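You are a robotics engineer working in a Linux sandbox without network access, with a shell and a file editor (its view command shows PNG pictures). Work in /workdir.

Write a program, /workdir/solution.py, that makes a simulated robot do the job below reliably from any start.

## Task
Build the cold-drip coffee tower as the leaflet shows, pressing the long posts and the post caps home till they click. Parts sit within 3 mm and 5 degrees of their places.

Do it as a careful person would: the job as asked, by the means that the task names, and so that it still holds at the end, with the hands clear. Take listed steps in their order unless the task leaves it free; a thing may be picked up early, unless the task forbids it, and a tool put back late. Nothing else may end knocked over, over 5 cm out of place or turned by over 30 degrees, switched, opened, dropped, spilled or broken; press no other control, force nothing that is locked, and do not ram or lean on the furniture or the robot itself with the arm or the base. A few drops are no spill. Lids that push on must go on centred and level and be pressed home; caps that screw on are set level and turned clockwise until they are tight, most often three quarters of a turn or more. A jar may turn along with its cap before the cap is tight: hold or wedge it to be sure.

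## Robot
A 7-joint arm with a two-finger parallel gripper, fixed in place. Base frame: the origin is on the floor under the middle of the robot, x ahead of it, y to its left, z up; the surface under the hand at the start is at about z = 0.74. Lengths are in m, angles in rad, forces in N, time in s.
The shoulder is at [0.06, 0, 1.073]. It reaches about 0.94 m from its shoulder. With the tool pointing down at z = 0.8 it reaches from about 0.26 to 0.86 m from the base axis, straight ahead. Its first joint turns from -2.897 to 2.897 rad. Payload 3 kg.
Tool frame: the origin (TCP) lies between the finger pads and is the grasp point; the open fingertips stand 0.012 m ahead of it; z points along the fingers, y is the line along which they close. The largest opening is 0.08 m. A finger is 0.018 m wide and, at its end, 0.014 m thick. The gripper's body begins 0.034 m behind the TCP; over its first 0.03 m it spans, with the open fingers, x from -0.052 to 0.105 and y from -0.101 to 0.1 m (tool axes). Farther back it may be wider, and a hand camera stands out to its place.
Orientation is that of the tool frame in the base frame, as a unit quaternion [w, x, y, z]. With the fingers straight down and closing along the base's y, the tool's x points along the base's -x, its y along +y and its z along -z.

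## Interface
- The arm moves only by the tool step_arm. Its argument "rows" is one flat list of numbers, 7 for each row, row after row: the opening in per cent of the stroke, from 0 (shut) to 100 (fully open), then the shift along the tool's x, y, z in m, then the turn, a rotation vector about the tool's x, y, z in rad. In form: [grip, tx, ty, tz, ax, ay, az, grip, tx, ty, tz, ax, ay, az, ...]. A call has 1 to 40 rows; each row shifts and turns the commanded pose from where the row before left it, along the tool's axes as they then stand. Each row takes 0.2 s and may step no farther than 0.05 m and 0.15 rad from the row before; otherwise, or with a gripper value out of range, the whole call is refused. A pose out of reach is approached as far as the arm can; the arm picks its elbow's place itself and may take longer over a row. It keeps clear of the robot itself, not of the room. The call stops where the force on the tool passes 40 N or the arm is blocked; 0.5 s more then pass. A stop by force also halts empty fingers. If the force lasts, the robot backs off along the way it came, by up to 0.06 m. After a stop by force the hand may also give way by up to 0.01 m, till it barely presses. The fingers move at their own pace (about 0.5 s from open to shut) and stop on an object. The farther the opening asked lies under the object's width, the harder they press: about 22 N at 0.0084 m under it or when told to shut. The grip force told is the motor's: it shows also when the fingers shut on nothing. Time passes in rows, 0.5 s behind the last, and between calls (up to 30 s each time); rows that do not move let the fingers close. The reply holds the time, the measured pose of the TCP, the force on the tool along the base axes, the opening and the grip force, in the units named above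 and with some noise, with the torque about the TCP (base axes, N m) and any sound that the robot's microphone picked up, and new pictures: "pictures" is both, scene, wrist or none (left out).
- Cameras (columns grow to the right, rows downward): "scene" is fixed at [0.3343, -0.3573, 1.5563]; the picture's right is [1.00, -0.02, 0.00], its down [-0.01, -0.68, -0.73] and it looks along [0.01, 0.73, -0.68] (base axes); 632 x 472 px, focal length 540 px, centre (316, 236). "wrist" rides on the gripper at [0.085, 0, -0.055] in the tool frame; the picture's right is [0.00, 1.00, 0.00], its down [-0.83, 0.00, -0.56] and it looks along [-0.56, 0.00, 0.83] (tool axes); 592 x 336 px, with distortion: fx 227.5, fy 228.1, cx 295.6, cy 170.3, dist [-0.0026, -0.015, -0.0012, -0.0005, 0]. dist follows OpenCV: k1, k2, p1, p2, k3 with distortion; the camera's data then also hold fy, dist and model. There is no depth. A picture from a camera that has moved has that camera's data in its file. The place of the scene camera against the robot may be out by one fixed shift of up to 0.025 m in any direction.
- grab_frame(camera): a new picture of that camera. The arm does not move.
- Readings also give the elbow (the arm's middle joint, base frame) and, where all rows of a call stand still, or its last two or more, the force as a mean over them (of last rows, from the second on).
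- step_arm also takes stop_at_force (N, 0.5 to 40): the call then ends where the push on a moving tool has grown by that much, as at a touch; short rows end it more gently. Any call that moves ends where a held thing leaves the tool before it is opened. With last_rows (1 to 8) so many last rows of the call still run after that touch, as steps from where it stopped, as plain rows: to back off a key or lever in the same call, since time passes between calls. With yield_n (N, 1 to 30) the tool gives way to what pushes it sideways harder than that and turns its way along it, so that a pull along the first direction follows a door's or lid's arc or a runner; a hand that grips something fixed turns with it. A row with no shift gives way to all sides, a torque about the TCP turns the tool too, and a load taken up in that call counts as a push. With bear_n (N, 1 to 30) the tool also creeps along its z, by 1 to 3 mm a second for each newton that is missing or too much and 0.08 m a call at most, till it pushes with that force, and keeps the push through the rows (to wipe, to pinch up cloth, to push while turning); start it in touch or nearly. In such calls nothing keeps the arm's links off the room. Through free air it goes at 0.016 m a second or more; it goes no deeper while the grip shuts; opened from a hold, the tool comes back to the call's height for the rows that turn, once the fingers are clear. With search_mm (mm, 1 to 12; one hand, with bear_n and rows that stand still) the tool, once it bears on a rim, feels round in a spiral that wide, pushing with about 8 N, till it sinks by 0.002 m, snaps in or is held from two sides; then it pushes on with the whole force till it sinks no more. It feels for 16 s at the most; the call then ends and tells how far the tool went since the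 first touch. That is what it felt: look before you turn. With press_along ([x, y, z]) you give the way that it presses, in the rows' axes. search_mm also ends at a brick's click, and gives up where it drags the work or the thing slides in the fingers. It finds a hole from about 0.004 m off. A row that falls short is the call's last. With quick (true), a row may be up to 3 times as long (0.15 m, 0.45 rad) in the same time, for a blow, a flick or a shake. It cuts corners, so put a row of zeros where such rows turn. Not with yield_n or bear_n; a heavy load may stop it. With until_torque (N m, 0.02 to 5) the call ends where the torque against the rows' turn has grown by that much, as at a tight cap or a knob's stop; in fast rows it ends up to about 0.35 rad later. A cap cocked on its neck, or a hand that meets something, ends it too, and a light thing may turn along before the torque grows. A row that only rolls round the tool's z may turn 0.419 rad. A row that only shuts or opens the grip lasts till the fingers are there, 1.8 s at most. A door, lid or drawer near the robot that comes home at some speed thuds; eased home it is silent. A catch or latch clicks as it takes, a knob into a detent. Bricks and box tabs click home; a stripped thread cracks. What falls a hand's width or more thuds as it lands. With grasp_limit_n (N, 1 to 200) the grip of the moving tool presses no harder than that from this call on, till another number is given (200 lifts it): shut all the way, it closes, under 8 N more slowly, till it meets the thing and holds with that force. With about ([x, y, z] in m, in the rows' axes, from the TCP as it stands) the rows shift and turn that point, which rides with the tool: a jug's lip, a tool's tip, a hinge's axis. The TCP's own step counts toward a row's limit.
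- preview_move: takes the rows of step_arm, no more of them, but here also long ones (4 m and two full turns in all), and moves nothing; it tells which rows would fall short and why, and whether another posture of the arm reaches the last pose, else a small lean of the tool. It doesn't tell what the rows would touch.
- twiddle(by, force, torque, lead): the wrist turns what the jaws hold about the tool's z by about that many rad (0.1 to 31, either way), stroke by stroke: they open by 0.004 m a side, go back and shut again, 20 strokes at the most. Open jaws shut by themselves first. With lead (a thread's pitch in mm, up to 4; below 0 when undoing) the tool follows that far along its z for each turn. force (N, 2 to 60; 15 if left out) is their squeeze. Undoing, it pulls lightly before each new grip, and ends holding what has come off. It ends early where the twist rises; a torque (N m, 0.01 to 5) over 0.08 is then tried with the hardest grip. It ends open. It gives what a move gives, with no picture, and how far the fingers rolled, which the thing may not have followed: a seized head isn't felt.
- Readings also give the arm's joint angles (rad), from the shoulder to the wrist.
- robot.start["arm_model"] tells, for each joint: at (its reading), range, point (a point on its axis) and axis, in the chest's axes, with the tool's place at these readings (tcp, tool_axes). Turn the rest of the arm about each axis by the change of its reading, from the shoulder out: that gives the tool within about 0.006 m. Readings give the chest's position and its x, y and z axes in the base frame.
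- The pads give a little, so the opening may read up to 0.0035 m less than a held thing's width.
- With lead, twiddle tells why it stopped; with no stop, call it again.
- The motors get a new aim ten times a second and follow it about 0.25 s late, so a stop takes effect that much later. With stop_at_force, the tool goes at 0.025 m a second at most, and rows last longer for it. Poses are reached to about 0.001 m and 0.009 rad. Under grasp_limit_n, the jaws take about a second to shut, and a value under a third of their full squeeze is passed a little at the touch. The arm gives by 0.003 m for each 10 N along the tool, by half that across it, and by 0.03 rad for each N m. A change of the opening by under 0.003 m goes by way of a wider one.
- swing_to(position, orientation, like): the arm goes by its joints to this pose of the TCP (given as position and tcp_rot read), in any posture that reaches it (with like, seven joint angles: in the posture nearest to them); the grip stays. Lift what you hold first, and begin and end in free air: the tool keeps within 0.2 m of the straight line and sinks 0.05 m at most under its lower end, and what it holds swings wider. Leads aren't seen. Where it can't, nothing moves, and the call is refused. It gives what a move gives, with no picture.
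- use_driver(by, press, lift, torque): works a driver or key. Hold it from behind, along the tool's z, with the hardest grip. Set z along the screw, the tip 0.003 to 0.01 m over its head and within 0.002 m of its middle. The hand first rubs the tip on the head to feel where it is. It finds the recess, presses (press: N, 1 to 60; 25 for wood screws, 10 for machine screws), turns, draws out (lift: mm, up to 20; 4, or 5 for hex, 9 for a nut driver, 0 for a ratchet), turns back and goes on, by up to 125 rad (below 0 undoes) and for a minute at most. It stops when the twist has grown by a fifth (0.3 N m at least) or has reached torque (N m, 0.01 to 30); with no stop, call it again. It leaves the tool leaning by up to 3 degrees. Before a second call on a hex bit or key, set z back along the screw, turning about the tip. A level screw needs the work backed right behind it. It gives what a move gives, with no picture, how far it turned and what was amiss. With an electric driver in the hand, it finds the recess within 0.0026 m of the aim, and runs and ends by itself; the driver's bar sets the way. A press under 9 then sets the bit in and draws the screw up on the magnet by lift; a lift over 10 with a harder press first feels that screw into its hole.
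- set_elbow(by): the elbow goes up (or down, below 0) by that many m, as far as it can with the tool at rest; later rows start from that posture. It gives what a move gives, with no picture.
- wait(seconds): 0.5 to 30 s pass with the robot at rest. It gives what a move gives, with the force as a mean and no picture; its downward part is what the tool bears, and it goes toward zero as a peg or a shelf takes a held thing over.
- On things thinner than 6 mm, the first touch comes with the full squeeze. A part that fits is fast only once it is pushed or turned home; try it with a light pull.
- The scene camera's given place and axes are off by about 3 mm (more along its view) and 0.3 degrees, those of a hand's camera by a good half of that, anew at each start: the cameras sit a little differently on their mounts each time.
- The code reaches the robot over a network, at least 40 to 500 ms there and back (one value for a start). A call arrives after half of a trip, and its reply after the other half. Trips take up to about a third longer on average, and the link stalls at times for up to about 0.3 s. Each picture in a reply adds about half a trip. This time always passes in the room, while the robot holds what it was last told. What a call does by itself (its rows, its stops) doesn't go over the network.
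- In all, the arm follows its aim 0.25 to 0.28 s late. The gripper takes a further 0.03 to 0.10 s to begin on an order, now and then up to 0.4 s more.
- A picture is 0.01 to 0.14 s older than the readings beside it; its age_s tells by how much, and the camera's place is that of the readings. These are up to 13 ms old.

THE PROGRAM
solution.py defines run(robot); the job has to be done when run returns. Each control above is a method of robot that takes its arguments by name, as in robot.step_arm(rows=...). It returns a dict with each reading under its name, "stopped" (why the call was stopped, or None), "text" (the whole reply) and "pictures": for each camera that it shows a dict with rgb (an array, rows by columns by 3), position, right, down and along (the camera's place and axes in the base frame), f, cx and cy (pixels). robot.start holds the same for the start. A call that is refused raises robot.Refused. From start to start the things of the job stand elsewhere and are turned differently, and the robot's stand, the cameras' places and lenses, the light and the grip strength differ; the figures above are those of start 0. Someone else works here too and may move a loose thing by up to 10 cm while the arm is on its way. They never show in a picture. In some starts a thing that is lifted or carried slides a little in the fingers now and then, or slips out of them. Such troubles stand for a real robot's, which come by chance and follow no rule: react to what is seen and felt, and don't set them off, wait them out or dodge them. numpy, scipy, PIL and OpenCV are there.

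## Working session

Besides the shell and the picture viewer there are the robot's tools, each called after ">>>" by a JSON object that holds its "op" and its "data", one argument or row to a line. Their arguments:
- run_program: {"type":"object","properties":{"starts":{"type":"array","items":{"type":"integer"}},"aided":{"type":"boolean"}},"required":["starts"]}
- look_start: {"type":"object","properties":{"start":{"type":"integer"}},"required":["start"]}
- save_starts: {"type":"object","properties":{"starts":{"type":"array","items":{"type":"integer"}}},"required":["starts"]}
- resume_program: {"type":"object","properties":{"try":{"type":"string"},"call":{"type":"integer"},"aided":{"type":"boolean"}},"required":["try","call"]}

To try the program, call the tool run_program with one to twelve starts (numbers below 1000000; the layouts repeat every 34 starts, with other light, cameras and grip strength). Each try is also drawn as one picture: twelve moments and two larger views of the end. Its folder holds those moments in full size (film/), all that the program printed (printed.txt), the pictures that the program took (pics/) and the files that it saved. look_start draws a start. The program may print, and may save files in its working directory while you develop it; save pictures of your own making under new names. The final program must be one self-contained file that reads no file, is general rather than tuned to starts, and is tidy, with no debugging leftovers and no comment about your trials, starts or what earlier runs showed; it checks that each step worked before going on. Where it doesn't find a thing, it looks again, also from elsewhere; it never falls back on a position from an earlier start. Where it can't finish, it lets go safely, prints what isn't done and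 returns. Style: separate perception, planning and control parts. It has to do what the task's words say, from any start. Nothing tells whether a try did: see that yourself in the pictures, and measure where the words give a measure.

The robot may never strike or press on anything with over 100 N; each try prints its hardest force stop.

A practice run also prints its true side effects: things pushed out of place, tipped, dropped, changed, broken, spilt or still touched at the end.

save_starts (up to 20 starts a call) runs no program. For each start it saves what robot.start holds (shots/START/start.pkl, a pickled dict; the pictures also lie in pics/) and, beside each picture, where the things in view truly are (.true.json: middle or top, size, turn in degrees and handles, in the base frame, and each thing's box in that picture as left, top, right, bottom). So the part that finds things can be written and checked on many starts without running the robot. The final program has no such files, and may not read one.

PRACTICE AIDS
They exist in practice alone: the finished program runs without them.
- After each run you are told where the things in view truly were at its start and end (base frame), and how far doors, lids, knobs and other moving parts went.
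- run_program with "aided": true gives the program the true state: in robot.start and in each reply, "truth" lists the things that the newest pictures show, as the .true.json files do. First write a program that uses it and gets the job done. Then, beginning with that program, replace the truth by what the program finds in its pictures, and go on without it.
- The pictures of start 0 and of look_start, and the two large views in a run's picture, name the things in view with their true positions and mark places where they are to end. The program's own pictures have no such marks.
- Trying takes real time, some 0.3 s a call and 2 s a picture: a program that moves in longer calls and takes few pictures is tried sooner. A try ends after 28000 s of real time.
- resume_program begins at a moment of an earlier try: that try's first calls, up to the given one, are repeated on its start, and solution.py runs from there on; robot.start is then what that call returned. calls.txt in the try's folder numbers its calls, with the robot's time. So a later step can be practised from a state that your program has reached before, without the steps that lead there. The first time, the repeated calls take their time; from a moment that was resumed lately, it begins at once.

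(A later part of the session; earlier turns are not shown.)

```bash
cd /workdir; cat src/e_find.py
```

```text
def likeness(tints, tint):
    """How well colours agree with a tint, from 0 to 1. Dark and strong colours vary more."""
    chroma = 0.03 + 0.025 * abs(tint[0]) + 0.15 * abs(tint[1])
    spread = np.float32([0.12 + 0.2 * abs(tint[0]), chroma, 0.8 * chroma])
    return np.exp(((tints - np.float32(tint)) / spread) ** 2 @ np.float32([-0.5] * 3))


class Chart:
    """Several views laid onto level planes over one square of the table, to find the parts standing there."""
    CELL = 2 * MM

    def __init__(self, views, middle, half, ground=TABLE):
        self.views, self.ground = views, ground
        self.size = 4 * int(half / self.CELL / 2)
        self.corner = flat(middle) - (self.size - 1) / 2 * self.CELL * np.array([1, 1, 0])

    def laid(self, height, images):
        """The weighted sum of one image for each view, laid onto the plane at that height, and the sum of the weights.

        images(view, lay) gives that image; lay carries one of the view's own onto the plane.
        """
        steps = (np.arange(self.size // 4) * 4 + 1.5) * self.CELL
        x, y = np.meshgrid(steps, steps)
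        points = self.corner + np.dstack([x, y, 0 * x + self.ground + height * MM])
        total, cover = 0, 0
        for view in self.views:
            pixels = view.project(points).clip(-1e4, 1e4).astype(np.float32)
            steep = (unit(view.camera.p - points)[..., 2].clip(0) ** 3).astype(np.float32)
            pixels, steep = (cv2.resize(coarse, (self.size, self.size)) for coarse in (pixels, steep))
            weight = steep * cv2.erode(cv2.remap(view.usable, pixels, None, cv2.INTER_NEAREST), None)
            total = total + weight * images(view, lambda image: cv2.remap(image, pixels, None, cv2.INTER_LINEAR))
            cover = cover + weight
        return total, cover

    def offsets(self, radius):
        steps = np.arange(-int(radius * MM / self.CELL) - 3, int(radius * MM / self.CELL) + 4) * self.CELL / MM
        return (steps[None] + 1j * steps[:, None]).astype(np.complex64)

    def roundness(self, radius, height):
        """How well the edges on a plane lie along a circle round each cell."""
        def directions(view, lay):
            light = lay(view.tint[..., 0])
            u, v = cv2.Sobel(light, cv2.CV_32F, 1, 0), cv2.Sobel(light, cv2.CV_32F, 0, 1)
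            return np.array([u * u - v * v, 2 * u * v]) / (u * u + v * v + 0.03)

        edges, cover = self.laid(height, directions)
        offsets = self.offsets(radius)
        ring = np.exp(-0.5 * ((np.abs(offsets) - radius) / 1.5) ** 2)
        ring /= ring.sum()
        turned = ring * np.exp(2j * np.angle(offsets))
        agreement = cv2.filter2D(edges[0], -1, turned.real.copy()) + cv2.filter2D(edges[1], -1, turned.imag.copy())
        return agreement.clip(0) / (cv2.filter2D(cover, -1, ring) + 0.1)

    def coloured(self, inner, outer, height, tint):
        """How well a ring-shaped area round each cell has that tint."""
        alike, cover = self.laid(height, lambda view, lay: lay(likeness(view.tint, tint)))
        distance = np.abs(self.offsets(outer))
        area = ((distance >= inner) & (distance <= outer)).astype(np.float32)
        area /= area.sum()
        return cv2.filter2D(alike, -1, area).clip(0) / (cv2.filter2D(cover, -1, area) + 0.05)

    def colour(self, kind):
        return np.prod([self.coloured(inner, outer, height + kind.raised, tint)
                        for inner, outer, height, tint in kind.patches], 0) ** (1 / len(kind.patches))

    def point(self, row, column):
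        return self.corner + [column * self.CELL, row * self.CELL, self.ground]

    def table_points(self, parts):
        """Points (x, y, z, distance to the edge) of the table: between the parts, and beside them where it is seen bare."""
        white, cover = self.laid(0, lambda view, lay: lay(np.float32(np.abs(view.tint / [0.35, 0.1, 0.1]).max(2) < 1)))
        cells = np.int32([(point - self.corner)[:2] / self.CELL for part in parts for point in part.pose(part.kind.hull(8))])
        among = cv2.fillConvexPoly(np.zeros(white.shape, np.uint8), cv2.convexHull(cells), 1) > 0
        beside = (ndimage.distance_transform_edt(~among) * self.CELL < 0.13) & (white > 0.7 * cover + 0.05)
        inset = ndimage.distance_transform_edt(among | beside) * self.CELL
        regions = ndimage.label(inset > 0.02)[0]
        rows, columns = 8 * np.array(np.nonzero((regions == np.bincount(regions[regions > 0]).argmax())[::8, ::8]))
        return np.array([(*self.point(row, column), inset[row, column]) for row, column in zip(rows, columns)])

    def guesses(self, kind, most):
        """The likeliest places of a kind on the table, the best first, each with its share of the usual score."""
        shape = np.mean([self.roundness(radius, height) for radius, height in kind.rings], 0)
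        score = shape * self.colour(kind) / kind.usual
        rows, columns = np.nonzero((score == ndimage.maximum_filter(score, 9)) & (score > 0.3))
        best = np.argsort(-score[rows, columns])[:most]
        return [(self.point(rows[i], columns[i]), float(score[rows[i], columns[i]])) for i in best]

    def rack_guesses(self, slots, most):
        """The likeliest poses of a rack in which these slots (kind, u, v) are filled."""
        maps = {kind: np.sqrt(self.colour(kind)) for kind in {kind for kind, _, _ in slots}}
        guesses = []
        for yaw in np.arange(0, 360, 2) * DEG:
            cells = np.round(standing((0, 0, 0), yaw)([(u, v, 0) for _, u, v in slots]) * MM / self.CELL).astype(int)
            score = sum(np.roll(maps[kind], (-y, -x), (0, 1)) for (kind, _, _), (x, y, _) in zip(slots, cells))
            guesses.append((score.max(), standing(self.point(*np.unravel_index(score.argmax(), score.shape)), yaw)))
        scores = np.array([score for score, _ in guesses])
        best = np.argsort(-scores * (scores == ndimage.maximum_filter1d(scores, 9, mode='wrap')))[:most]
        return [guesses[i][1] for i in best]


def best_views(views, part, most):
    """The views that show a part whole and from nearest."""
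    rim = [part.kind.radius * heading(angle) + z * UP for angle in range(6) for z in (0, part.kind.height)]
    merits = [view.sees(view.project(part.pose(rim))).mean() ** 2 / norm(view.camera.p - part.pose.p) for view in views]
    return [views[i] for i in np.argsort(merits)[::-1][:most] if merits[i] > 0]


def with_sockets(views, part):
    """A base or shelf, turned about its axis to where its three sockets break the wood's colour."""
    angles = np.arange(120) * 3 * DEG
    circle = part.pose(part.kind.height * UP + norm(SOCKETS[0]) * MM * np.array([heading(a) for a in angles]))
    total = np.zeros(len(angles))
    for view in views:
        pixels = view.project(circle)
        tints = sample(view.tint, pixels)
        odd = np.linalg.norm(tints - np.median(tints, 0), axis=1).clip(0, 0.6) * view.sees(pixels)
        total += ndimage.gaussian_filter1d(odd, 1, mode='wrap') - ndimage.gaussian_filter1d(odd, 4, mode='wrap')
    return Part(part.kind, part.pose @ standing((0, 0, 0), angles[np.argmax(total.reshape(3, -1).sum(0))]))


def screens_for(view, part, others):
    """The other parts that may hide some of this one, each with its pose in the camera's axes."""
    to_camera = view.camera.inverse()
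    middles = [other.middle - view.camera.p for other in [part, *others]]
    widths = [np.arctan2(np.hypot(other.kind.radius, other.kind.height / 2), 0.8 * norm(middle))
              for other, middle in zip([part, *others], middles)]
    return [(other.kind.lathes, to_camera @ other.pose) for other, middle, width in zip(others, middles[1:], widths[1:])
            if other is not part and unit(middle) @ unit(middles[0]) > np.cos(width + widths[0])]


def locate(views, parts, others=(), spread=4 * MM, swivel=0.0, reaches=(6, 4, 3, 2, 1.5)):
    """Shifts and turns the parts together, level, until they match the views. Returns that motion and the fit."""
    pivot = standing(np.mean([part.pose.p for part in parts], 0))

    def motion(x):
        return pivot.nudged([x[0], x[1], 0, 0, 0, x[2]]) @ pivot.inverse()

    def placing(view, part):
        return lambda x: view.camera.inverse() @ motion(x) @ part.pose

    sightings = [(view, part.kind.lathes, placing(view, part), screens_for(view, part, [*parts, *others]))
                 for view in views for part in parts]
    fit = fit_edges(sightings, [spread, spread, swivel + 1e-6], reaches)
    return motion(fit.x), fit


def locate_freely(views, part, others, spread, tilt, reaches):
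    """Shifts and tilts a part every way until it matches the views. Returns it in its new pose, and the fit."""
    half = Pose(UP * part.kind.height / 2)

    def pose(x):
        return (part.pose @ half).nudged(x) @ half.inverse()

    def placing(view):
        return lambda x: view.camera.inverse() @ pose(x)

    fit = fit_edges([(view, part.kind.lathes, placing(view), screens_for(view, part, others)) for view in views],
                    [spread] * 3 + [tilt, tilt, 0.05 if part.kind is SHELF else 1e-6], reaches)
    return Part(part.kind, pose(fit.x)), fit


def overlaps(part, others):
    return any(norm(flat(part.pose.p - other.pose.p)) < part.kind.radius + other.kind.radius - 6 * MM for other in others)


def identify(chart, wanted, known):
    """As many of the wanted kinds as can be found standing on the table, apart from the parts already known."""
    candidates = []
    for kind in dict.fromkeys(wanted):
        for point, score in chart.guesses(kind, wanted.count(kind) + 8):
            part = Part(kind, standing(point))
            views = best_views(chart.views, part, 4)
            if views and not overlaps(part, known):
                turns = kind in (BASE, SHELF)
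                part = with_sockets(views, part) if turns else part
                motion, fit = locate(views, [part], known, swivel=0.05 * turns, reaches=(3, 2, 1.5))
                if fit.support > 0.55:
                    candidates.append((fit.support + 0.3 * min(score, 1), Part(kind, motion @ part.pose)))
    found = []
    for merit, part in sorted(candidates, key=lambda candidate: -candidate[0]):
        taken = sum(other.kind is part.kind for other in found)
        if merit > 0.85 and taken < wanted.count(part.kind) and not overlaps(part, found):
            found.append(part)
    return found


def identify_rack(chart, slots, known):
    """The pose of the rack with these slots filled, or None."""
    best, support = None, 0.6
    for rack in chart.rack_guesses(slots, 3):
        parts = racked(rack, slots)
        views = best_views(chart.views, parts[len(parts) // 2], 4)
        if views and not any(overlaps(part, known) for part in parts):
            motion, fit = locate(views, parts, known, swivel=0.04, reaches=(4, 3, 2, 1.5))
            if fit.support > support:
                best, support = motion @ rack, fit.support
    return best


def squared_up(kind, grasp):
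    """A round part's pose in the tool's axes once the fingers have closed on it: midway between them, and along them."""
    if kind is SHELF:
        return grasp
    held_at = grasp(UP * grasp.inverse().p[2])
    turn = swing_between(grasp.axis, unit(grasp.axis * [1, 0, 1]))
    return Pose(held_at * [1, 0, 1] + turn @ (grasp.p - held_at), turn @ grasp.R)


FIRM_GRASP = [1 * MM, 1 * MM, 0.2 * MM, 0.006, 0.006]
LOOSE_GRASP = [3 * MM, 3 * MM, 5 * MM, 0.04, 0.04]


def fit_in_hand(view, kind, grasp, spread, reaches):
    tool = view.camera.inverse() @ view.tool
    axes = Pose(R=grasp.R)

    def moved(x):
        return axes.nudged(x) @ axes.inverse() @ grasp

    fit = fit_edges([(view, kind.lathes, lambda x: tool @ moved(x), ())],
                    [*spread, 0.02 if kind is SHELF else 1e-6], reaches)
    return moved(fit.x), fit


def slide_in_hand(view, kind, grasp):
    """The shift, in the tool's axes, by which the view shows a held part to have slid down in the fingers."""
    down = unit(view.tool.R.T @ -UP * [1, 0, 1])
    held_at = UP * grasp.inverse().p[2]

    def tried(slide, spread):
        pose, fit = fit_in_hand(view, kind, grasp.shifted(slide * down), spread, (7, 5, 3, 2, 1.5))
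        slide = (pose(held_at) - grasp(held_at)) @ down
        return fit.witnesses(grasp.R.T @ down * MM) - 0.1 * abs(slide) / MM, slide

    merit, slide = max(tried(slide * MM, [1 * MM, 1 * MM, 1.5 * MM, 0.015, 0.015]) for slide in range(0, 24, 3))
    return slide * down * (merit > 2.2 + 1.05 * tried(0.0, FIRM_GRASP)[0])


def locate_in_hand(view, kind, grasp):
    """Where a held part is in the tool's axes, starting from the grasp last known."""
    grasp = grasp.shifted(slide_in_hand(view, kind, grasp))
    firm, firm_fit = fit_in_hand(view, kind, grasp, FIRM_GRASP, (6, 4, 3, 2, 1.5))
    loose, loose_fit = fit_in_hand(view, kind, grasp, LOOSE_GRASP, (20, 14, 10, 7, 5, 3, 2, 1.5))
    return loose if loose_fit.support > firm_fit.support + 0.1 else firm


def calibrate(views, base):
    """Finds how the hand camera really sits, from views of the base from all sides. Returns that and the base's pose."""
    def pose(x):
        return base.pose.nudged([x[0], x[1], 0, 0, 0, x[2]])

    def placing(view):
        return lambda x: view.given.nudged(x[3:]).inverse() @ pose(x)

    fit = fit_edges([(view, BASE.lathes, placing(view), ()) for view in views],
                    [4 * MM, 4 * MM, 0.05] + [3 * MM] * 3 + [0.005] * 3, (6, 4, 3, 2, 1.5, 1.5))
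    return fit.x[3:], pose(fit.x), fit


def standing_points(first, second):
    """Points of the room, from corners that two nearby views have in common."""
    before, after = (view.rgb.mean(2).astype(np.uint8) for view in (first, second))
    corners = cv2.goodFeaturesToTrack(before, 800, 0.02, 4, mask=cv2.erode(first.usable, np.ones((13, 13))))
    if corners is None:
        return np.zeros((0, 3))
    rays = first.rays(corners)
    guess = second.project(first.camera.p + 0.3 * rays).astype(np.float32)[:, None]
    tracking = dict(winSize=(13, 13), maxLevel=2, flags=cv2.OPTFLOW_USE_INITIAL_FLOW)
    there, tracked, _ = cv2.calcOpticalFlowPyrLK(before, after, corners, guess.copy(), **tracking)
    back = cv2.calcOpticalFlowPyrLK(after, before, there, there - (guess - corners), **tracking)[0]
    others = second.rays(there)
    normal = np.cross(rays, others)
    depth = (np.cross(second.camera.p - first.camera.p, others) * normal).sum(1) / ((normal ** 2).sum(1) + 1e-12)
    points = first.camera.p + depth[:, None] * rays
    sound = (tracked[:, 0] > 0) & second.sees(there[:, 0]) & (np.linalg.norm(back - corners, axis=2)[:, 0] < 0.5)
    return points[sound & (depth > 0.05) & (np.linalg.norm(second.project(points) - there[:, 0], axis=1) < 0.7)]


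def clutter_in(pairs, parts):
    """Whatever else stands up from the table, such as the leaflet, as thin columns (x, y, top, radius)."""
    points = np.vstack([standing_points(*pair) for pair in pairs])
    keep = (points[:, 2] > TABLE + 0.02) & (points[:, 2] < TABLE + 0.3)
    for part in parts:
        keep &= np.hypot(*(points - part.pose.p)[:, :2].T) > part.kind.radius + 0.025
    points = points[keep]
    points = points[(np.linalg.norm(points[:, None] - points, axis=2) < 0.03).sum(1) > 4]
    points = points[np.argsort(-points[:, 2])]
    points = points[np.unique(np.round(points[:, :2] / 0.02), axis=0, return_index=True)[1]]
    return np.c_[points, np.full(len(points), 0.012)]


def evidence(view, kind, known):
    """For each pixel, from -1 to 1: whether it shows a part of this kind that is not yet known.

    That goes by colour. On the flat top of a wooden disc, a wooden part is told by its shading.
    """
    def covered(solids):
        mask = np.zeros(view.usable.shape, np.uint8)
        for points in map(view.camera.inverse(), solids):
            if points[:, 2].min() > 0.01:
                cv2.fillConvexPoly(mask, cv2.convexHull(view.pixels(points).clip(-1e4, 1e4).astype(np.int32)), 1)
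        return mask

    def ring(part, radius, centre=(0, 0, 0)):
        return part.pose([(centre + radius * heading(angle)) * MM + part.kind.height * UP for angle in np.arange(24) * 15 * DEG])

    def hulls(parts):
        return cv2.dilate(covered(part.pose(part.kind.hull(12)) for part in parts), None, iterations=3) > 0

    alike = cv2.dilate(np.max([likeness(view.tint, tint) for tint in kind.tints], 0), None, iterations=1 + (kind is NEEDLE))
    signs = np.clip(3 * alike - 1, -1, 1)
    same = [part for part in known if part.kind.tints & kind.tints]
    discs = [part for part in same if part.kind in (BASE, SHELF)]
    shown = np.where(hulls(same), 0, np.where(hulls(known), signs.clip(0), signs))
    slopes = np.hypot(*np.gradient(cv2.GaussianBlur(view.tint[..., 0], (0, 0), 1.0)))
    shaded = np.minimum(signs, np.clip(cv2.GaussianBlur(slopes, (0, 0), 1.5) / 0.02 - 1, -0.3, 1))
    for disc in discs:
        inner = disc.kind.rings[1][0]
        rims = covered([ring(disc, inner + 6), *(ring(disc, 10, socket) for socket in SOCKETS)])
        hidden = hulls(part for part in same if part is not disc and part.pose(UP * part.kind.height)[2] > disc.middle[2] + 0.01)
        shown = np.where((cv2.erode(covered([ring(disc, 80)]) & ~rims, None, iterations=2) > 0) & ~hidden, shaded, shown)
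        shown = np.where((covered([ring(disc, inner - 10)]) > 0) & ~hidden, signs.clip(-0.3), shown)
    return (shown * view.usable).astype(np.float32)


def directions(spacing):
    """Unit vectors all round, about that many rad apart, among them the level and the upright ones."""
    leans = np.linspace(0, np.pi, 2 * int(np.ceil(np.pi / 2 / spacing)) + 1)
    return np.array([np.sin(lean) * heading(angle) + np.cos(lean) * UP for lean in leans
                     for angle in np.linspace(0, 2 * np.pi, int(2 * np.pi * np.sin(lean) / spacing) + 1, endpoint=False)])


def stray_guesses(views, kind, known, middle, half, ceiling):
    """Poses of any lean in which a part of this kind would fill space that has its colour from all sides, the best first."""
    cell = max(4 * MM, half / 100)
    corner = flat(middle) + [-half, -half, TABLE + cell / 2]
    size = np.array([2 * half, 2 * half, ceiling - TABLE]) // cell
    cells = corner + cell * np.moveaxis(np.indices(size.astype(int), dtype=np.float32), 0, -1)
    total, count = 0, 0
    for view in views:
        pixels = view.project(cells)
        total, count = total + sample(evidence(view, kind, known), pixels), count + view.sees(pixels)
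    cloud = total / (count + 1)

    half_axis = UP * kind.height / 2
    body = kind.hull(6) - half_axis
    body = body[np.hypot(*body.T[:2]) > kind.radius / 2] * [0.7, 0.7, 0.85]
    if kind.height > 2.2 * kind.radius:
        body = np.vstack([body, np.linspace(-0.9, 0.9, 12)[:, None] * half_axis])
    extent = max(kind.radius, kind.height / 2)
    smooth = ndimage.uniform_filter(cloud.clip(0), 2 * int(0.6 * kind.radius / cell) + 1, mode='nearest').ravel()
    centres = cells.reshape(-1, 3)[np.argsort(-smooth)[:3000]]
    guesses = []
    for axis in directions(min(0.012 / extent, 0.5)):
        turned = pointing((0, 0, 0), axis)
        index = np.clip((centres[:, None] + turned(body) - corner) / cell + 0.5, 0, size - 1).astype(int)
        scores = cloud[index[..., 0], index[..., 1], index[..., 2]].mean(1)
        gap = centres[:, 2] + turned(kind.hull(8) - half_axis)[:, 2].min() - TABLE
        scores = np.where(gap > -cell, scores - 0.1 * np.tanh(gap / 0.02), -1)
        for _ in range(3):
            best = scores.argmax()
            guesses.append((scores[best], centres[best], axis))
            scores[np.linalg.norm(centres - centres[best], axis=1) < 0.03] = -1
    chosen = []
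    for score, centre, axis in sorted(guesses, key=lambda guess: -guess[0]):
        if score > 0.05 and len(chosen) < 90 and sum(norm(centre - other) < 0.03 for other, _ in chosen) < 40:
            chosen.append((centre, axis))
    return [pointing(centre - axis * kind.height / 2, axis) for centre, axis in chosen if kind is not SHELF or axis[2] > 0]


def head_shows(views, needle):
    """How well the views show brass all over the needle's head, which its edges alone hardly tell from its tip."""
    head = needle.pose([(5 * heading(angle) + z * UP) * MM for angle in range(6) for z in (112, 117, 122)])
    tints = np.vstack([np.zeros((1, 3)), *(sample(view.tint, view.project(head)) for view in views)])
    return np.clip(tints[:, 2] / BRASS[2], 0, 1).mean()


def find_astray(views, kind, known, guesses):
    """The part of that kind that the views show near one of the guessed poses, or None."""
    def refined(part, most, *limits):
        seen = best_views(views, part, most)
        part, fit = locate_freely(seen, with_sockets(seen, part) if kind is SHELF else part, known, *limits)
        twin = any(other.kind is kind and norm(other.middle - part.middle) < 0.01 for other in known)
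        support = fit.support * fit.count / (fit.count + 8) * (not twin)
        return support + (head_shows(seen, part) if kind is NEEDLE else 0), support, part

    rough = sorted((refined(Part(kind, pose), 3, 8 * MM, 0.15, (10, 6, 3, 2)) for pose in guesses), key=lambda fit: -fit[0])
    fine = [refined(part, 6, 3 * MM, 0.06, (5, 3, 2, 1.5, 1.5)) for _, _, part in rough[:6]]
    _, support, part = max(fine, key=lambda fit: fit[0], default=(0, 0, None))
    if support < 0.55:
        return None
    return Part(kind, standing(part.pose.p, part.pose.yaw)) if part.pose.lean < 2 * DEG else part


def poses_near(part):
    """Poses that are easily mistaken for that of a part: a little to each side, end for end, and for a cap any way up."""
    poses = [part.pose.shifted(shift * 3.5 * MM) for shift in np.vstack([0 * UP, np.eye(3), -np.eye(3)])]
    if part.kind is CAP:
        return poses + [pointing(part.middle - CAP.height / 2 * axis, axis) for axis in directions(0.8)]
    reverse = part.pose.nudged([0, 0, part.kind.height, np.pi, 0, 0])
    return poses + [reverse.shifted(shift * MM * reverse.axis) for shift in (-12, 0, 12) if part.kind is not SHELF]


class Bench:
    """What is known to be on the table: the loose parts, the tower from its base up, and other things."""

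    def __init__(self):
        self.loose, self.tower = [], []
        self.rack, self.slots = None, list(RACK_SLOTS)
        self.clutter = np.zeros((0, 4))
        self.spots = np.zeros((0, 4))   # points of the table, each with its distance to the edge
        self.shunned = []               # poses of the tool at which something went wrong
        self.staged = []                # where the hand has put parts that were badly placed
        self.doubted = []               # parts that have to be found afresh, as they were last known

    @property
    def parts(self):
        return self.tower + self.loose

    def missing(self):
        return [kind for kind in KINDS for _ in range(kind.count - sum(part.kind is kind for part in self.parts))]

    def is_staged(self, part):
        return any(norm(flat(part.middle - point)) < 0.04 for point in self.staged)

    def add(self, part):
        self.loose.append(part)
        if part.slot and part.slot not in self.slots:
            self.slots.append(part.slot)

    def remove(self, part):
        self.loose.remove(part)
        self.slots = [slot for slot in self.slots if slot != part.slot]

    def move_tower(self, motion):
        for part in self.tower:
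            part.pose = motion @ part.pose

    def take_in(self, chart):
        """Adds the missing parts that stand in the chart, in the rack or on the table. Returns those on the table."""
        if len(self.slots) > 1 and not any(part.slot for part in self.loose):
            rack = identify_rack(chart, self.slots, self.parts)
            if rack:
                self.rack, self.loose = rack, self.loose + racked(rack, self.slots)
        found = identify(chart, [kind for kind in self.missing() if not kind.raised], self.parts)
        self.loose += found
        return found

    def homes(self, kind):
        """Parts of this kind as they would stand in the empty slots of the rack."""
        empty = [slot for slot in RACK_SLOTS if slot[0] is kind and all(part.slot != slot for part in self.loose)]
        return racked(self.rack, empty) if self.rack else []

    def open_seats(self, kind):
        return [seat for step in steps_left(self.tower)[:1] if step.kind is kind for seat in seats(step, self.tower)]

    def stray(self, views, kind, middle, half):
        """A missing part of this kind that the views show in any pose, or None."""
        ceiling = max(part.middle[2] for part in self.tower) + 0.12
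        guesses = self.open_seats(kind) + [part.pose for part in self.homes(kind) + self.doubted if part.kind is kind]
        return find_astray(views, kind, self.parts, guesses + stray_guesses(views, kind, self.parts, middle, half, ceiling))

    def take_back(self, part):
        """Adds a part that was astray: to the tower or the rack if it has fallen into a place there."""
        if any(sits_at(part, seat) for seat in self.open_seats(part.kind)):
            self.tower.append(part)
        else:
            self.add(next((home for home in self.homes(part.kind) if sits_at(part, home.pose)), part))

    def check(self, views, place):
        """Forgets the parts near a place that are gone, and those that lie there or stand right at it, to be found afresh.

        Of the tower, only the uncovered parts count.
        """
        uncovered = [part for part in self.tower[1:] if not any(
            other.pose.p[2] > part.pose.p[2] + 5 * MM and norm(flat(other.pose.p - part.pose.p)) < other.kind.radius
            for other in self.tower)]
        self.doubted = [part for part in self.loose
                        if not part.slot and norm(flat(part.middle - place)) < (0.04 if part.upright else 0.12)]
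        self.loose = [part for part in self.loose if part not in self.doubted]
        for part in self.loose + uncovered:
            if norm(flat(part.middle - place)) < 0.2:
                motion, fit = locate(best_views(views, part, 4), [part], self.parts + self.doubted,
                                     swivel=0.03 * (part.kind is SHELF))
                if part in uncovered:
                    if fit.count > 40 and fit.support < 0.35:
                        self.tower.remove(part)
                elif fit.support > 0.5:
                    part.pose = motion @ part.pose
                elif fit.count > 20:
                    self.loose.remove(part)

    def follow_tower(self, views):
        """Finds the tower again, wherever it has been pushed, by its topmost disc. Tells whether it did."""
        disc = [part for part in self.tower if part.kind in (BASE, SHELF)][-1]
        motions = [Pose()]
        for point, _ in Chart(views, disc.pose.p, 0.25, disc.pose.p[2]).guesses(disc.kind, 2):
            yaw = with_sockets(views, Part(disc.kind, standing(point))).pose.yaw
            motions += [standing(point, yaw + turn * DEG) @ disc.pose.inverse() for turn in (0, 120, 240)]
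        best, support = None, 0.45
        for motion in motions:
            parts = [Part(part.kind, motion @ part.pose) for part in self.tower]
            further, fit = locate(best_views(views, parts[0], 3), parts, swivel=0.04)
            if fit.support > support:
                best, support = further @ motion, fit.support + 0.02
        if best:
            self.move_tower(best)
        return best is not None
```

```bash
cd /workdir; sed -n 1,330p src/f_plan.py
```

```text
# ============================================================== planning

SHOULDER = np.array([0.06, 0.0, 1.073])
UPPER_ARM, FOREARM = 0.3266, 0.3928
SHORTEST_REACH, LONGEST_REACH = 0.222, 0.712   # from the shoulder to the wrist
WRIST_TURN = (-100 * DEG, 195 * DEG)
FINGERTIP, FINGER_HALF_WIDTH = 12 * MM, 9 * MM
HAND_CAMERA = np.array([0.085, 0, -0.055])
SIDES = (20, -95, 135)   # turns of the hand, in degrees, that show a thing from all round


def polar(radius, angle, z):
    return flat(SHOULDER) + radius * heading(angle) + z * UP


def azimuth(point):
    return float(np.arctan2(point[1] - SHOULDER[1], point[0] - SHOULDER[0]))


def outreach(point):
    return norm(flat(point - SHOULDER))


def attitude(tool):
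    """The hand's yaw, counted from straight away from the shoulder, and its pitch."""
    yaw = np.arctan2(-tool.R[0, 1], tool.R[1, 1])
    middle = np.mean(WRIST_TURN)
    return middle + wrap(yaw - azimuth(tool.p) - middle), float(np.arcsin(tool.axis @ heading(yaw)))


@lru_cache(maxsize=256)
def arm_joints(tool):
    """Where the wrist and the elbow are, with the elbow up, and the wrist's hinge, which points to the arm's left."""
    behind = tool.p - 0.207 * tool.axis
    hinge = left = heading(azimuth(behind) + np.pi / 2)
    for _ in range(3):
        wrist = behind - 0.088 * unit(cross(tool.axis, hinge))
        span, line = min(norm(wrist - SHOULDER), LONGEST_REACH), unit(wrist - SHOULDER)
        along = (UPPER_ARM ** 2 - FOREARM ** 2 + span ** 2) / (2 * span)
        elbow = SHOULDER + along * line + np.sqrt(max(UPPER_ARM ** 2 - along ** 2, 0)) * unit(UP - line * line[2])
        hinge = cross(unit(wrist - elbow), tool.axis)
        hinge = unit(hinge * np.sign(hinge @ left) + 0.1 * left)
    return wrist, elbow, hinge


def wrist_bend(tool):
    """The sine of the angle from the forearm down to the hand."""
    wrist, elbow, hinge = arm_joints(tool)
    return cross(unit(wrist - elbow), tool.axis) @ hinge


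def straightness(tool):
    """Above zero where a slanted hand comes so nearly into line with the forearm that the wrist may flip over."""
    return max(0.45 - wrist_bend(tool), 0) * min(np.hypot(*tool.axis[:2]) / 0.35, 1)


def headroom(tool):
    """How far the arm can raise the tool from this pose; below zero if it has to be lower, or cannot be taken."""
    wrist = arm_joints(tool)[0]
    across, up = outreach(wrist), wrist[2] - SHOULDER[2]
    if wrist_bend(tool) < -0.25 or across < 0.13 or across > LONGEST_REACH or np.hypot(across, max(up, 0)) < SHORTEST_REACH:
        return -1.0
    half = np.sqrt(LONGEST_REACH ** 2 - across ** 2)
    return half - up if up > -half else -1.0


def lattice(xs, ys, zs, radius=0):
    return np.array([(x, y, z, radius) for x in xs for y in ys for z in zs]) * MM


# The hand as balls (x, y, z, radius) in the tool's axes: body, black box, camera, bracket and last link.
HAND = np.vstack([lattice((-20, 0, 20), np.linspace(-101, 101, 19), (-34,)),
                  lattice((-24, 24), np.linspace(-101, 101, 9), (-65, -95)),
                  lattice((-52, -36), (-16, 0, 16), (-43, -78)),
                  lattice((72, 88, 105), (-12, 0, 12), (-47, -78)),
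                  lattice((50,), (0,), (-85,), 12),
                  lattice((0,), (0,), (-140, -175, -210, -245), 52)])
# The wrist and the forearm as balls (toward the elbow, along the wrist's hinge, radius).
LIMB = np.array([(0, -5, 58), (0, 35, 58), (0, 78, 58), (60, 85, 52), (120, 75, 55), (180, 35, 68), (250, 0, 75)]) * MM


def fingers(opening):
    return np.vstack([lattice((-9, 9), side * (opening / MM / 2 + np.array(thickness)), (z,))
                      for side in (-1, 1) for z, thickness in ((12, (0, 14)), (-6, (17,)), (-22, (26,)))])


def carried(kind, grasp):
    """A held part as balls in the tool's axes. grasp is the part's pose in those axes."""
    rim = np.array([0 * UP] + [kind.radius * heading(angle) for angle in np.arange(16) * np.pi / 8])
    points = np.vstack([rim, rim[::2] + kind.height * UP, np.linspace(0, kind.height, 6)[:, None] * UP])
    return np.c_[grasp(points), np.zeros(len(points))]


def placed(balls, tool):
    return np.hstack([tool(balls[:, :3]), balls[:, 3:]])


def robot_balls(tool):
    """The hand, the wrist and the forearm as balls in the room."""
    wrist, elbow, hinge = arm_joints(tool)
    limb = wrist + LIMB[:, :2] @ [unit(elbow - wrist), hinge]
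    return np.vstack([placed(HAND, tool), np.c_[limb, LIMB[:, 2]]])


def columns_of(parts):
    """Parts as upright columns (x, y, top, radius) that enclose them."""
    columns = [np.zeros((0, 4))]
    for part in parts:
        corners = part.kind.corners
        if part.pose.lean < 2 * DEG:
            rings = [(r, z) for r, z in corners if np.sum((corners[:, 0] >= r) & (corners[:, 1] >= z)) == 1]
        else:
            rings = [*corners, *((corners[:, 0].max(), z) for z in np.arange(0.02, part.kind.height - 0.02, 0.012))]
        columns.append([(*(part.pose(UP * z) + r * np.sin(part.pose.lean) * UP), r) for r, z in rings])
    return np.vstack(columns)


def obstacles(bench, without=None):
    """Everything on the table as columns."""
    columns = [columns_of([part for part in bench.parts if part is not without]), bench.clutter]
    if bench.rack:
        columns.append(np.c_[bench.rack(RACK_TOP[:, :3] * MM), RACK_TOP[:, 3] * MM])
    return np.vstack(columns)


def gaps(balls, columns):
    """For each ball and column: how far the ball's middle is beside the column, and how far above it."""
    return (cdist(balls[:, :2], columns[:, :2]) - columns[:, 3]).clip(0), balls[:, 2:3] - columns[:, 2]


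def clearances(balls, columns):
    beside, above = gaps(balls, columns)
    return (np.sqrt(beside ** 2 + above.clip(0) ** 2) - balls[:, 3:]).min(0)


def rise_needed(balls, columns, margin):
    beside, above = gaps(balls, columns)
    bulge = (balls[:, 3:] + margin) ** 2 - beside ** 2
    return float(np.max(np.sqrt(bulge[bulge > 0]) - above[bulge > 0], initial=0))


SAG = 5 * MM   # more room under a load, which may slide down in the fingers
BULGES = sorted([*product((0, 0.05, -0.05, 0.1, -0.1), repeat=2), (0.2, 0.2)], key=norm)


def sweep(start, goal, early, late):
    """Poses from start to goal, level with the lower of the two, on a curve that bulges toward the robot early and late."""
    (turn, pitch), (last_turn, last_pitch) = attitude(start), attitude(goal)
    chord = flat(goal.p - start.p)
    length = norm(chord) + norm([early, late])
    count = int(max(length / 0.025, abs(last_turn - turn) / 0.12, abs(last_pitch - pitch) / 0.1)) + 3
    inward = unit(np.cross(UP, chord))
    inward *= np.sign(inward @ (SHOULDER - start.p))
    poses = []
    for share in np.linspace(0, 1, count)[1:-1]:
        point = start.p + share * chord + (early + share * (late - early)) * np.sin(np.pi * share) * inward
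        radius = max(outreach(point), min(0.32, outreach(start.p), outreach(goal.p)))
        poses.append(Pose(polar(radius, azimuth(point), min(start.p[2], goal.p[2])),
                          hand_down(azimuth(point) + turn + share * (last_turn - turn), pitch + share * (last_pitch - pitch))))
    return [start, *poses, goal]


def route(start, goal, columns, load, low):
    """Poses that lead from start to goal, round or over everything; None if the arm cannot go high enough.

    load is what hangs under the hand, as balls in the tool's axes. A low route climbs only where it has to, so that
    a part that slips does not fall far; any other stays at its greatest height all the way.
    """
    for margin in (0.035, 0.02):
        options = []
        for bulge in BULGES:
            poses = sweep(start, goal, *bulge)
            needed = np.array([pose.p[2] + max(rise_needed(robot_balls(pose), columns, margin),
                                               rise_needed(placed(load, pose.shifted(-SAG * UP)), columns, 0.02 if low else margin))
                               for pose in poses])
            lowest = ndimage.maximum_filter1d(needed, 3)
            wanted = np.maximum(lowest, [pose.p[2] + 0.45 * straightness(pose) for pose in poses])
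            ceiling = wanted + [headroom(at_height(pose, z)) for pose, z in zip(poses, wanted)]
            apart = np.abs(np.subtract.outer(range(len(poses)), range(len(poses))))
            heights = np.minimum((wanted - low * 0.03 * apart).max(1), ceiling)
            if np.all(heights >= lowest - 5 * MM):
                options.append((heights.max() + heights.mean() + 0.5 * norm(bulge), poses, heights))
                if not low or heights.max() < max(needed[0], needed[-1]) + 0.03:
                    break
        if options:
            _, poses, heights = min(options, key=lambda option: option[0])
            return [at_height(pose, z) for pose, z in zip(poses, heights)] + [goal]
    return None


@dataclass
class Grip:
    """How the hand stands when it holds a part. With a skew, a lying part swivels by that angle as the fingers close."""
    yaw: float
    pitch: float
    hold: Hold
    skew: float = 0.0

    @property
    def depth(self):
        """How far the fingers reach under the tool's origin."""
        return FINGERTIP * np.cos(self.pitch) + FINGER_HALF_WIDTH * abs(np.sin(self.pitch))

    @property
    def width(self):
        return self.hold.width * MM

    @property
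    def slant_cost(self):
        return (self.pitch / (20 * DEG)) ** 2 + abs(self.skew) / (3 * DEG)

    def opening(self, gap):
        """The opening that leaves this gap on either side of the part."""
        return self.width / np.cos(self.skew) + 2 * FINGERTIP * abs(np.tan(self.skew)) + 2 * gap

    def on(self, part):
        """The tool's pose for this grip on a part. The fingers stay clear of what it rests on."""
        R, axis = hand_down(self.yaw, self.pitch), part.pose.axis
        lift = self.hold.height * MM - FINGERTIP * R[:, 2] @ axis + FINGER_HALF_WIDTH * abs(R[:, 0] @ axis)
        point = part.pose(lift * UP) + self.hold.offset * MM * R[:, 1]
        floor = max(TABLE, part.lowest, point[2] - part.kind.radius / max(np.sin(part.pose.lean), 0.01))
        return Pose(point + max(floor + 2 * MM + self.depth - point[2], 0) * UP, R)

    def grasp(self, part):
        """The pose that the part will have in the tool's axes."""
        return squared_up(part.kind, self.on(part).inverse() @ part.pose)


YAWS = np.arange(36) * 10 * DEG
PITCHES = np.array([0, 10, -10, 20, -20, 27, -27, 34, -34, 42, -42]) * DEG
SLANTS, STEEPEST = np.arange(-180, 180, 4) * DEG, 66 * DEG
SKEWS = np.array([12, -12, 24, -24, 36, -36, 48, -48]) * DEG
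RELEASE_GAP, HOVER, LIFT = 4 * MM, 12 * MM, 30 * MM
UNDER_SHELF = TABLE + 0.16
EASY = 24   # the cost up to which a fallen part is set upright straight away


def jaw_gap(part):
    """The room between a part and each finger on the way down. Fallen parts tend to lie close to other things."""
    return 9 * MM if part.upright else 4.5 * MM


def grips_for(pose, slant, hold, skew=0.0):
    """The grips in which the fingers close level, and meet a part in this pose at that slant to its axis."""
    if np.sin(pose.lean) < np.sin(UPRIGHT):
        options = [] if skew else [(pose.yaw + YAWS, wrap(slant - np.pi * (pose.axis[2] < 0)))]
    else:
        toward = np.arctan2(pose.axis[1], pose.axis[0]) + skew
        options = [([toward], wrap(slant - pose.lean)), ([toward + np.pi], wrap(slant + pose.lean))]
    return [Grip(yaw, pitch, hold, skew) for yaws, pitch in options if abs(pitch) < STEEPEST for yaw in yaws]


def grip_choices(part, level):
    """The slants, holds and skews worth trying on a part; level says that it is upright and is to stay so."""
    if level:
        return list(product(PITCHES, part.kind.holds, [0.0]))
    holds = part.kind.holds + part.kind.spare
    return [*product(SLANTS, holds, [0.0]), *product(SLANTS[::3], [hold for hold in holds if hold.width < 25], SKEWS)]


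def can_slide(part, pose, others):
    """Whether a lying part can slide or swing to this pose without running into anything."""
    spine = np.array([(0, 0, z, part.kind.radius) for z in np.linspace(0, part.kind.height, 12)])
    before, *after = (clearances(placed(spine, between(part.pose, pose, share)), others) for share in (0, 0.5, 1))
    return np.all(np.min(after, 0) > np.minimum(before - 3 * MM, 0))


def way_out(part, tower):
    """The level shift, along its own length, that takes a fallen part out from under the tower's shelves."""
    if part.upright or not any(other.kind is SHELF and other.pose.p[2] > part.middle[2] for other in tower):
        return 0 * UP
    spine = flat(part.pose(np.linspace(0, part.kind.height, 12)[:, None] * UP) - tower[0].pose.p)
    outward = unit(flat(part.pose.axis))
    outward *= np.sign(outward @ spine.mean(0))
    if np.linalg.norm(spine, axis=1).min() > SHELF.radius + part.kind.radius + 2 * MM:
        return 0 * UP
    return next((length * outward for length in np.arange(0, 0.3, 0.005)
                 if np.linalg.norm(spine + length * outward, axis=1).min() > SHELF.radius + part.kind.radius + 0.012), 0 * UP)


def grip_cost(part, grip, others, gap, rise, shunned=()):
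    """How awkward and how tight a grip on a part is; infinite if it cannot be had.

    The hand has to be able to rise that far from it, and then far enough to take the part over its neighbours.
    shunned are poses of the tool at which something went wrong before.
    """
    tool = grip.on(part)
    turn = attitude(tool)[0]
    if not WRIST_TURN[0] <= turn <= WRIST_TURN[1] or headroom(tool) < rise:
        return np.inf
    body, tips = robot_balls(tool), placed(fingers(grip.opening(gap)), tool.shifted(5 * MM * UP))
    beside_part = placed(body, part.pose.inverse())
    beside_part[:, 2] = np.where(beside_part[:, 2] < 0, part.kind.height - beside_part[:, 2], beside_part[:, 2])
    play = 10 * MM * min(abs(grip.pitch), 0.4)
    clear = np.concatenate([np.minimum(clearances(body, others) - play, clearances(tips, others)),
                            clearances(beside_part, columns_of([Part(part.kind, Pose())])) - play,
                            [(body[:, 2] - body[:, 3]).min() - TABLE - play]])
    if clear.min() < 2 * MM or grip.skew and not can_slide(part, tool @ grip.grasp(part), others):
        return np.inf
    load = placed(carried(part.kind, grip.grasp(part)), tool)
    if headroom(tool) < rise_needed(np.vstack([body, load]) if clearances(load, others).min() > 0 else body, others, 0.02):
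        return np.inf
    tight = 8 * np.sort(np.exp(-clear / (7 * MM)))[-5:].sum()
    stretched = np.exp((norm(arm_joints(tool)[0] - SHOULDER) - LONGEST_REACH) / 0.01)
    tried = sum(6 * np.exp(-(norm(pose.p - tool.p) / 0.06) ** 2 - (norm(pose.R - tool.R) / 0.6) ** 2) for pose in shunned)
    lever = 25 * norm(flat(tool.p - part.middle)) * (not part.upright)
    return tight + stretched + tried + lever + (turn / np.pi) ** 2 + 40 * straightness(tool) + grip.slant_cost


@dataclass
class Transfer:
    """A part, where it is to go, the grips at both ends, and the tool's way between them."""
    part: Part
    goal: Pose
    take: Grip
    put: Grip
    cost: float
    path: list


def close_to(columns, point):
    return columns[np.hypot(*(columns[:, :2] - point[:2]).T) < 0.45]


def can_take(part, bench):
    near = close_to(obstacles(bench, part), part.middle)
    return any(np.isfinite(grip_cost(part, grip, near, jaw_gap(part), 0.04))
               for choice in grip_choices(part, part.upright) for grip in grips_for(part.pose, *choice))
```

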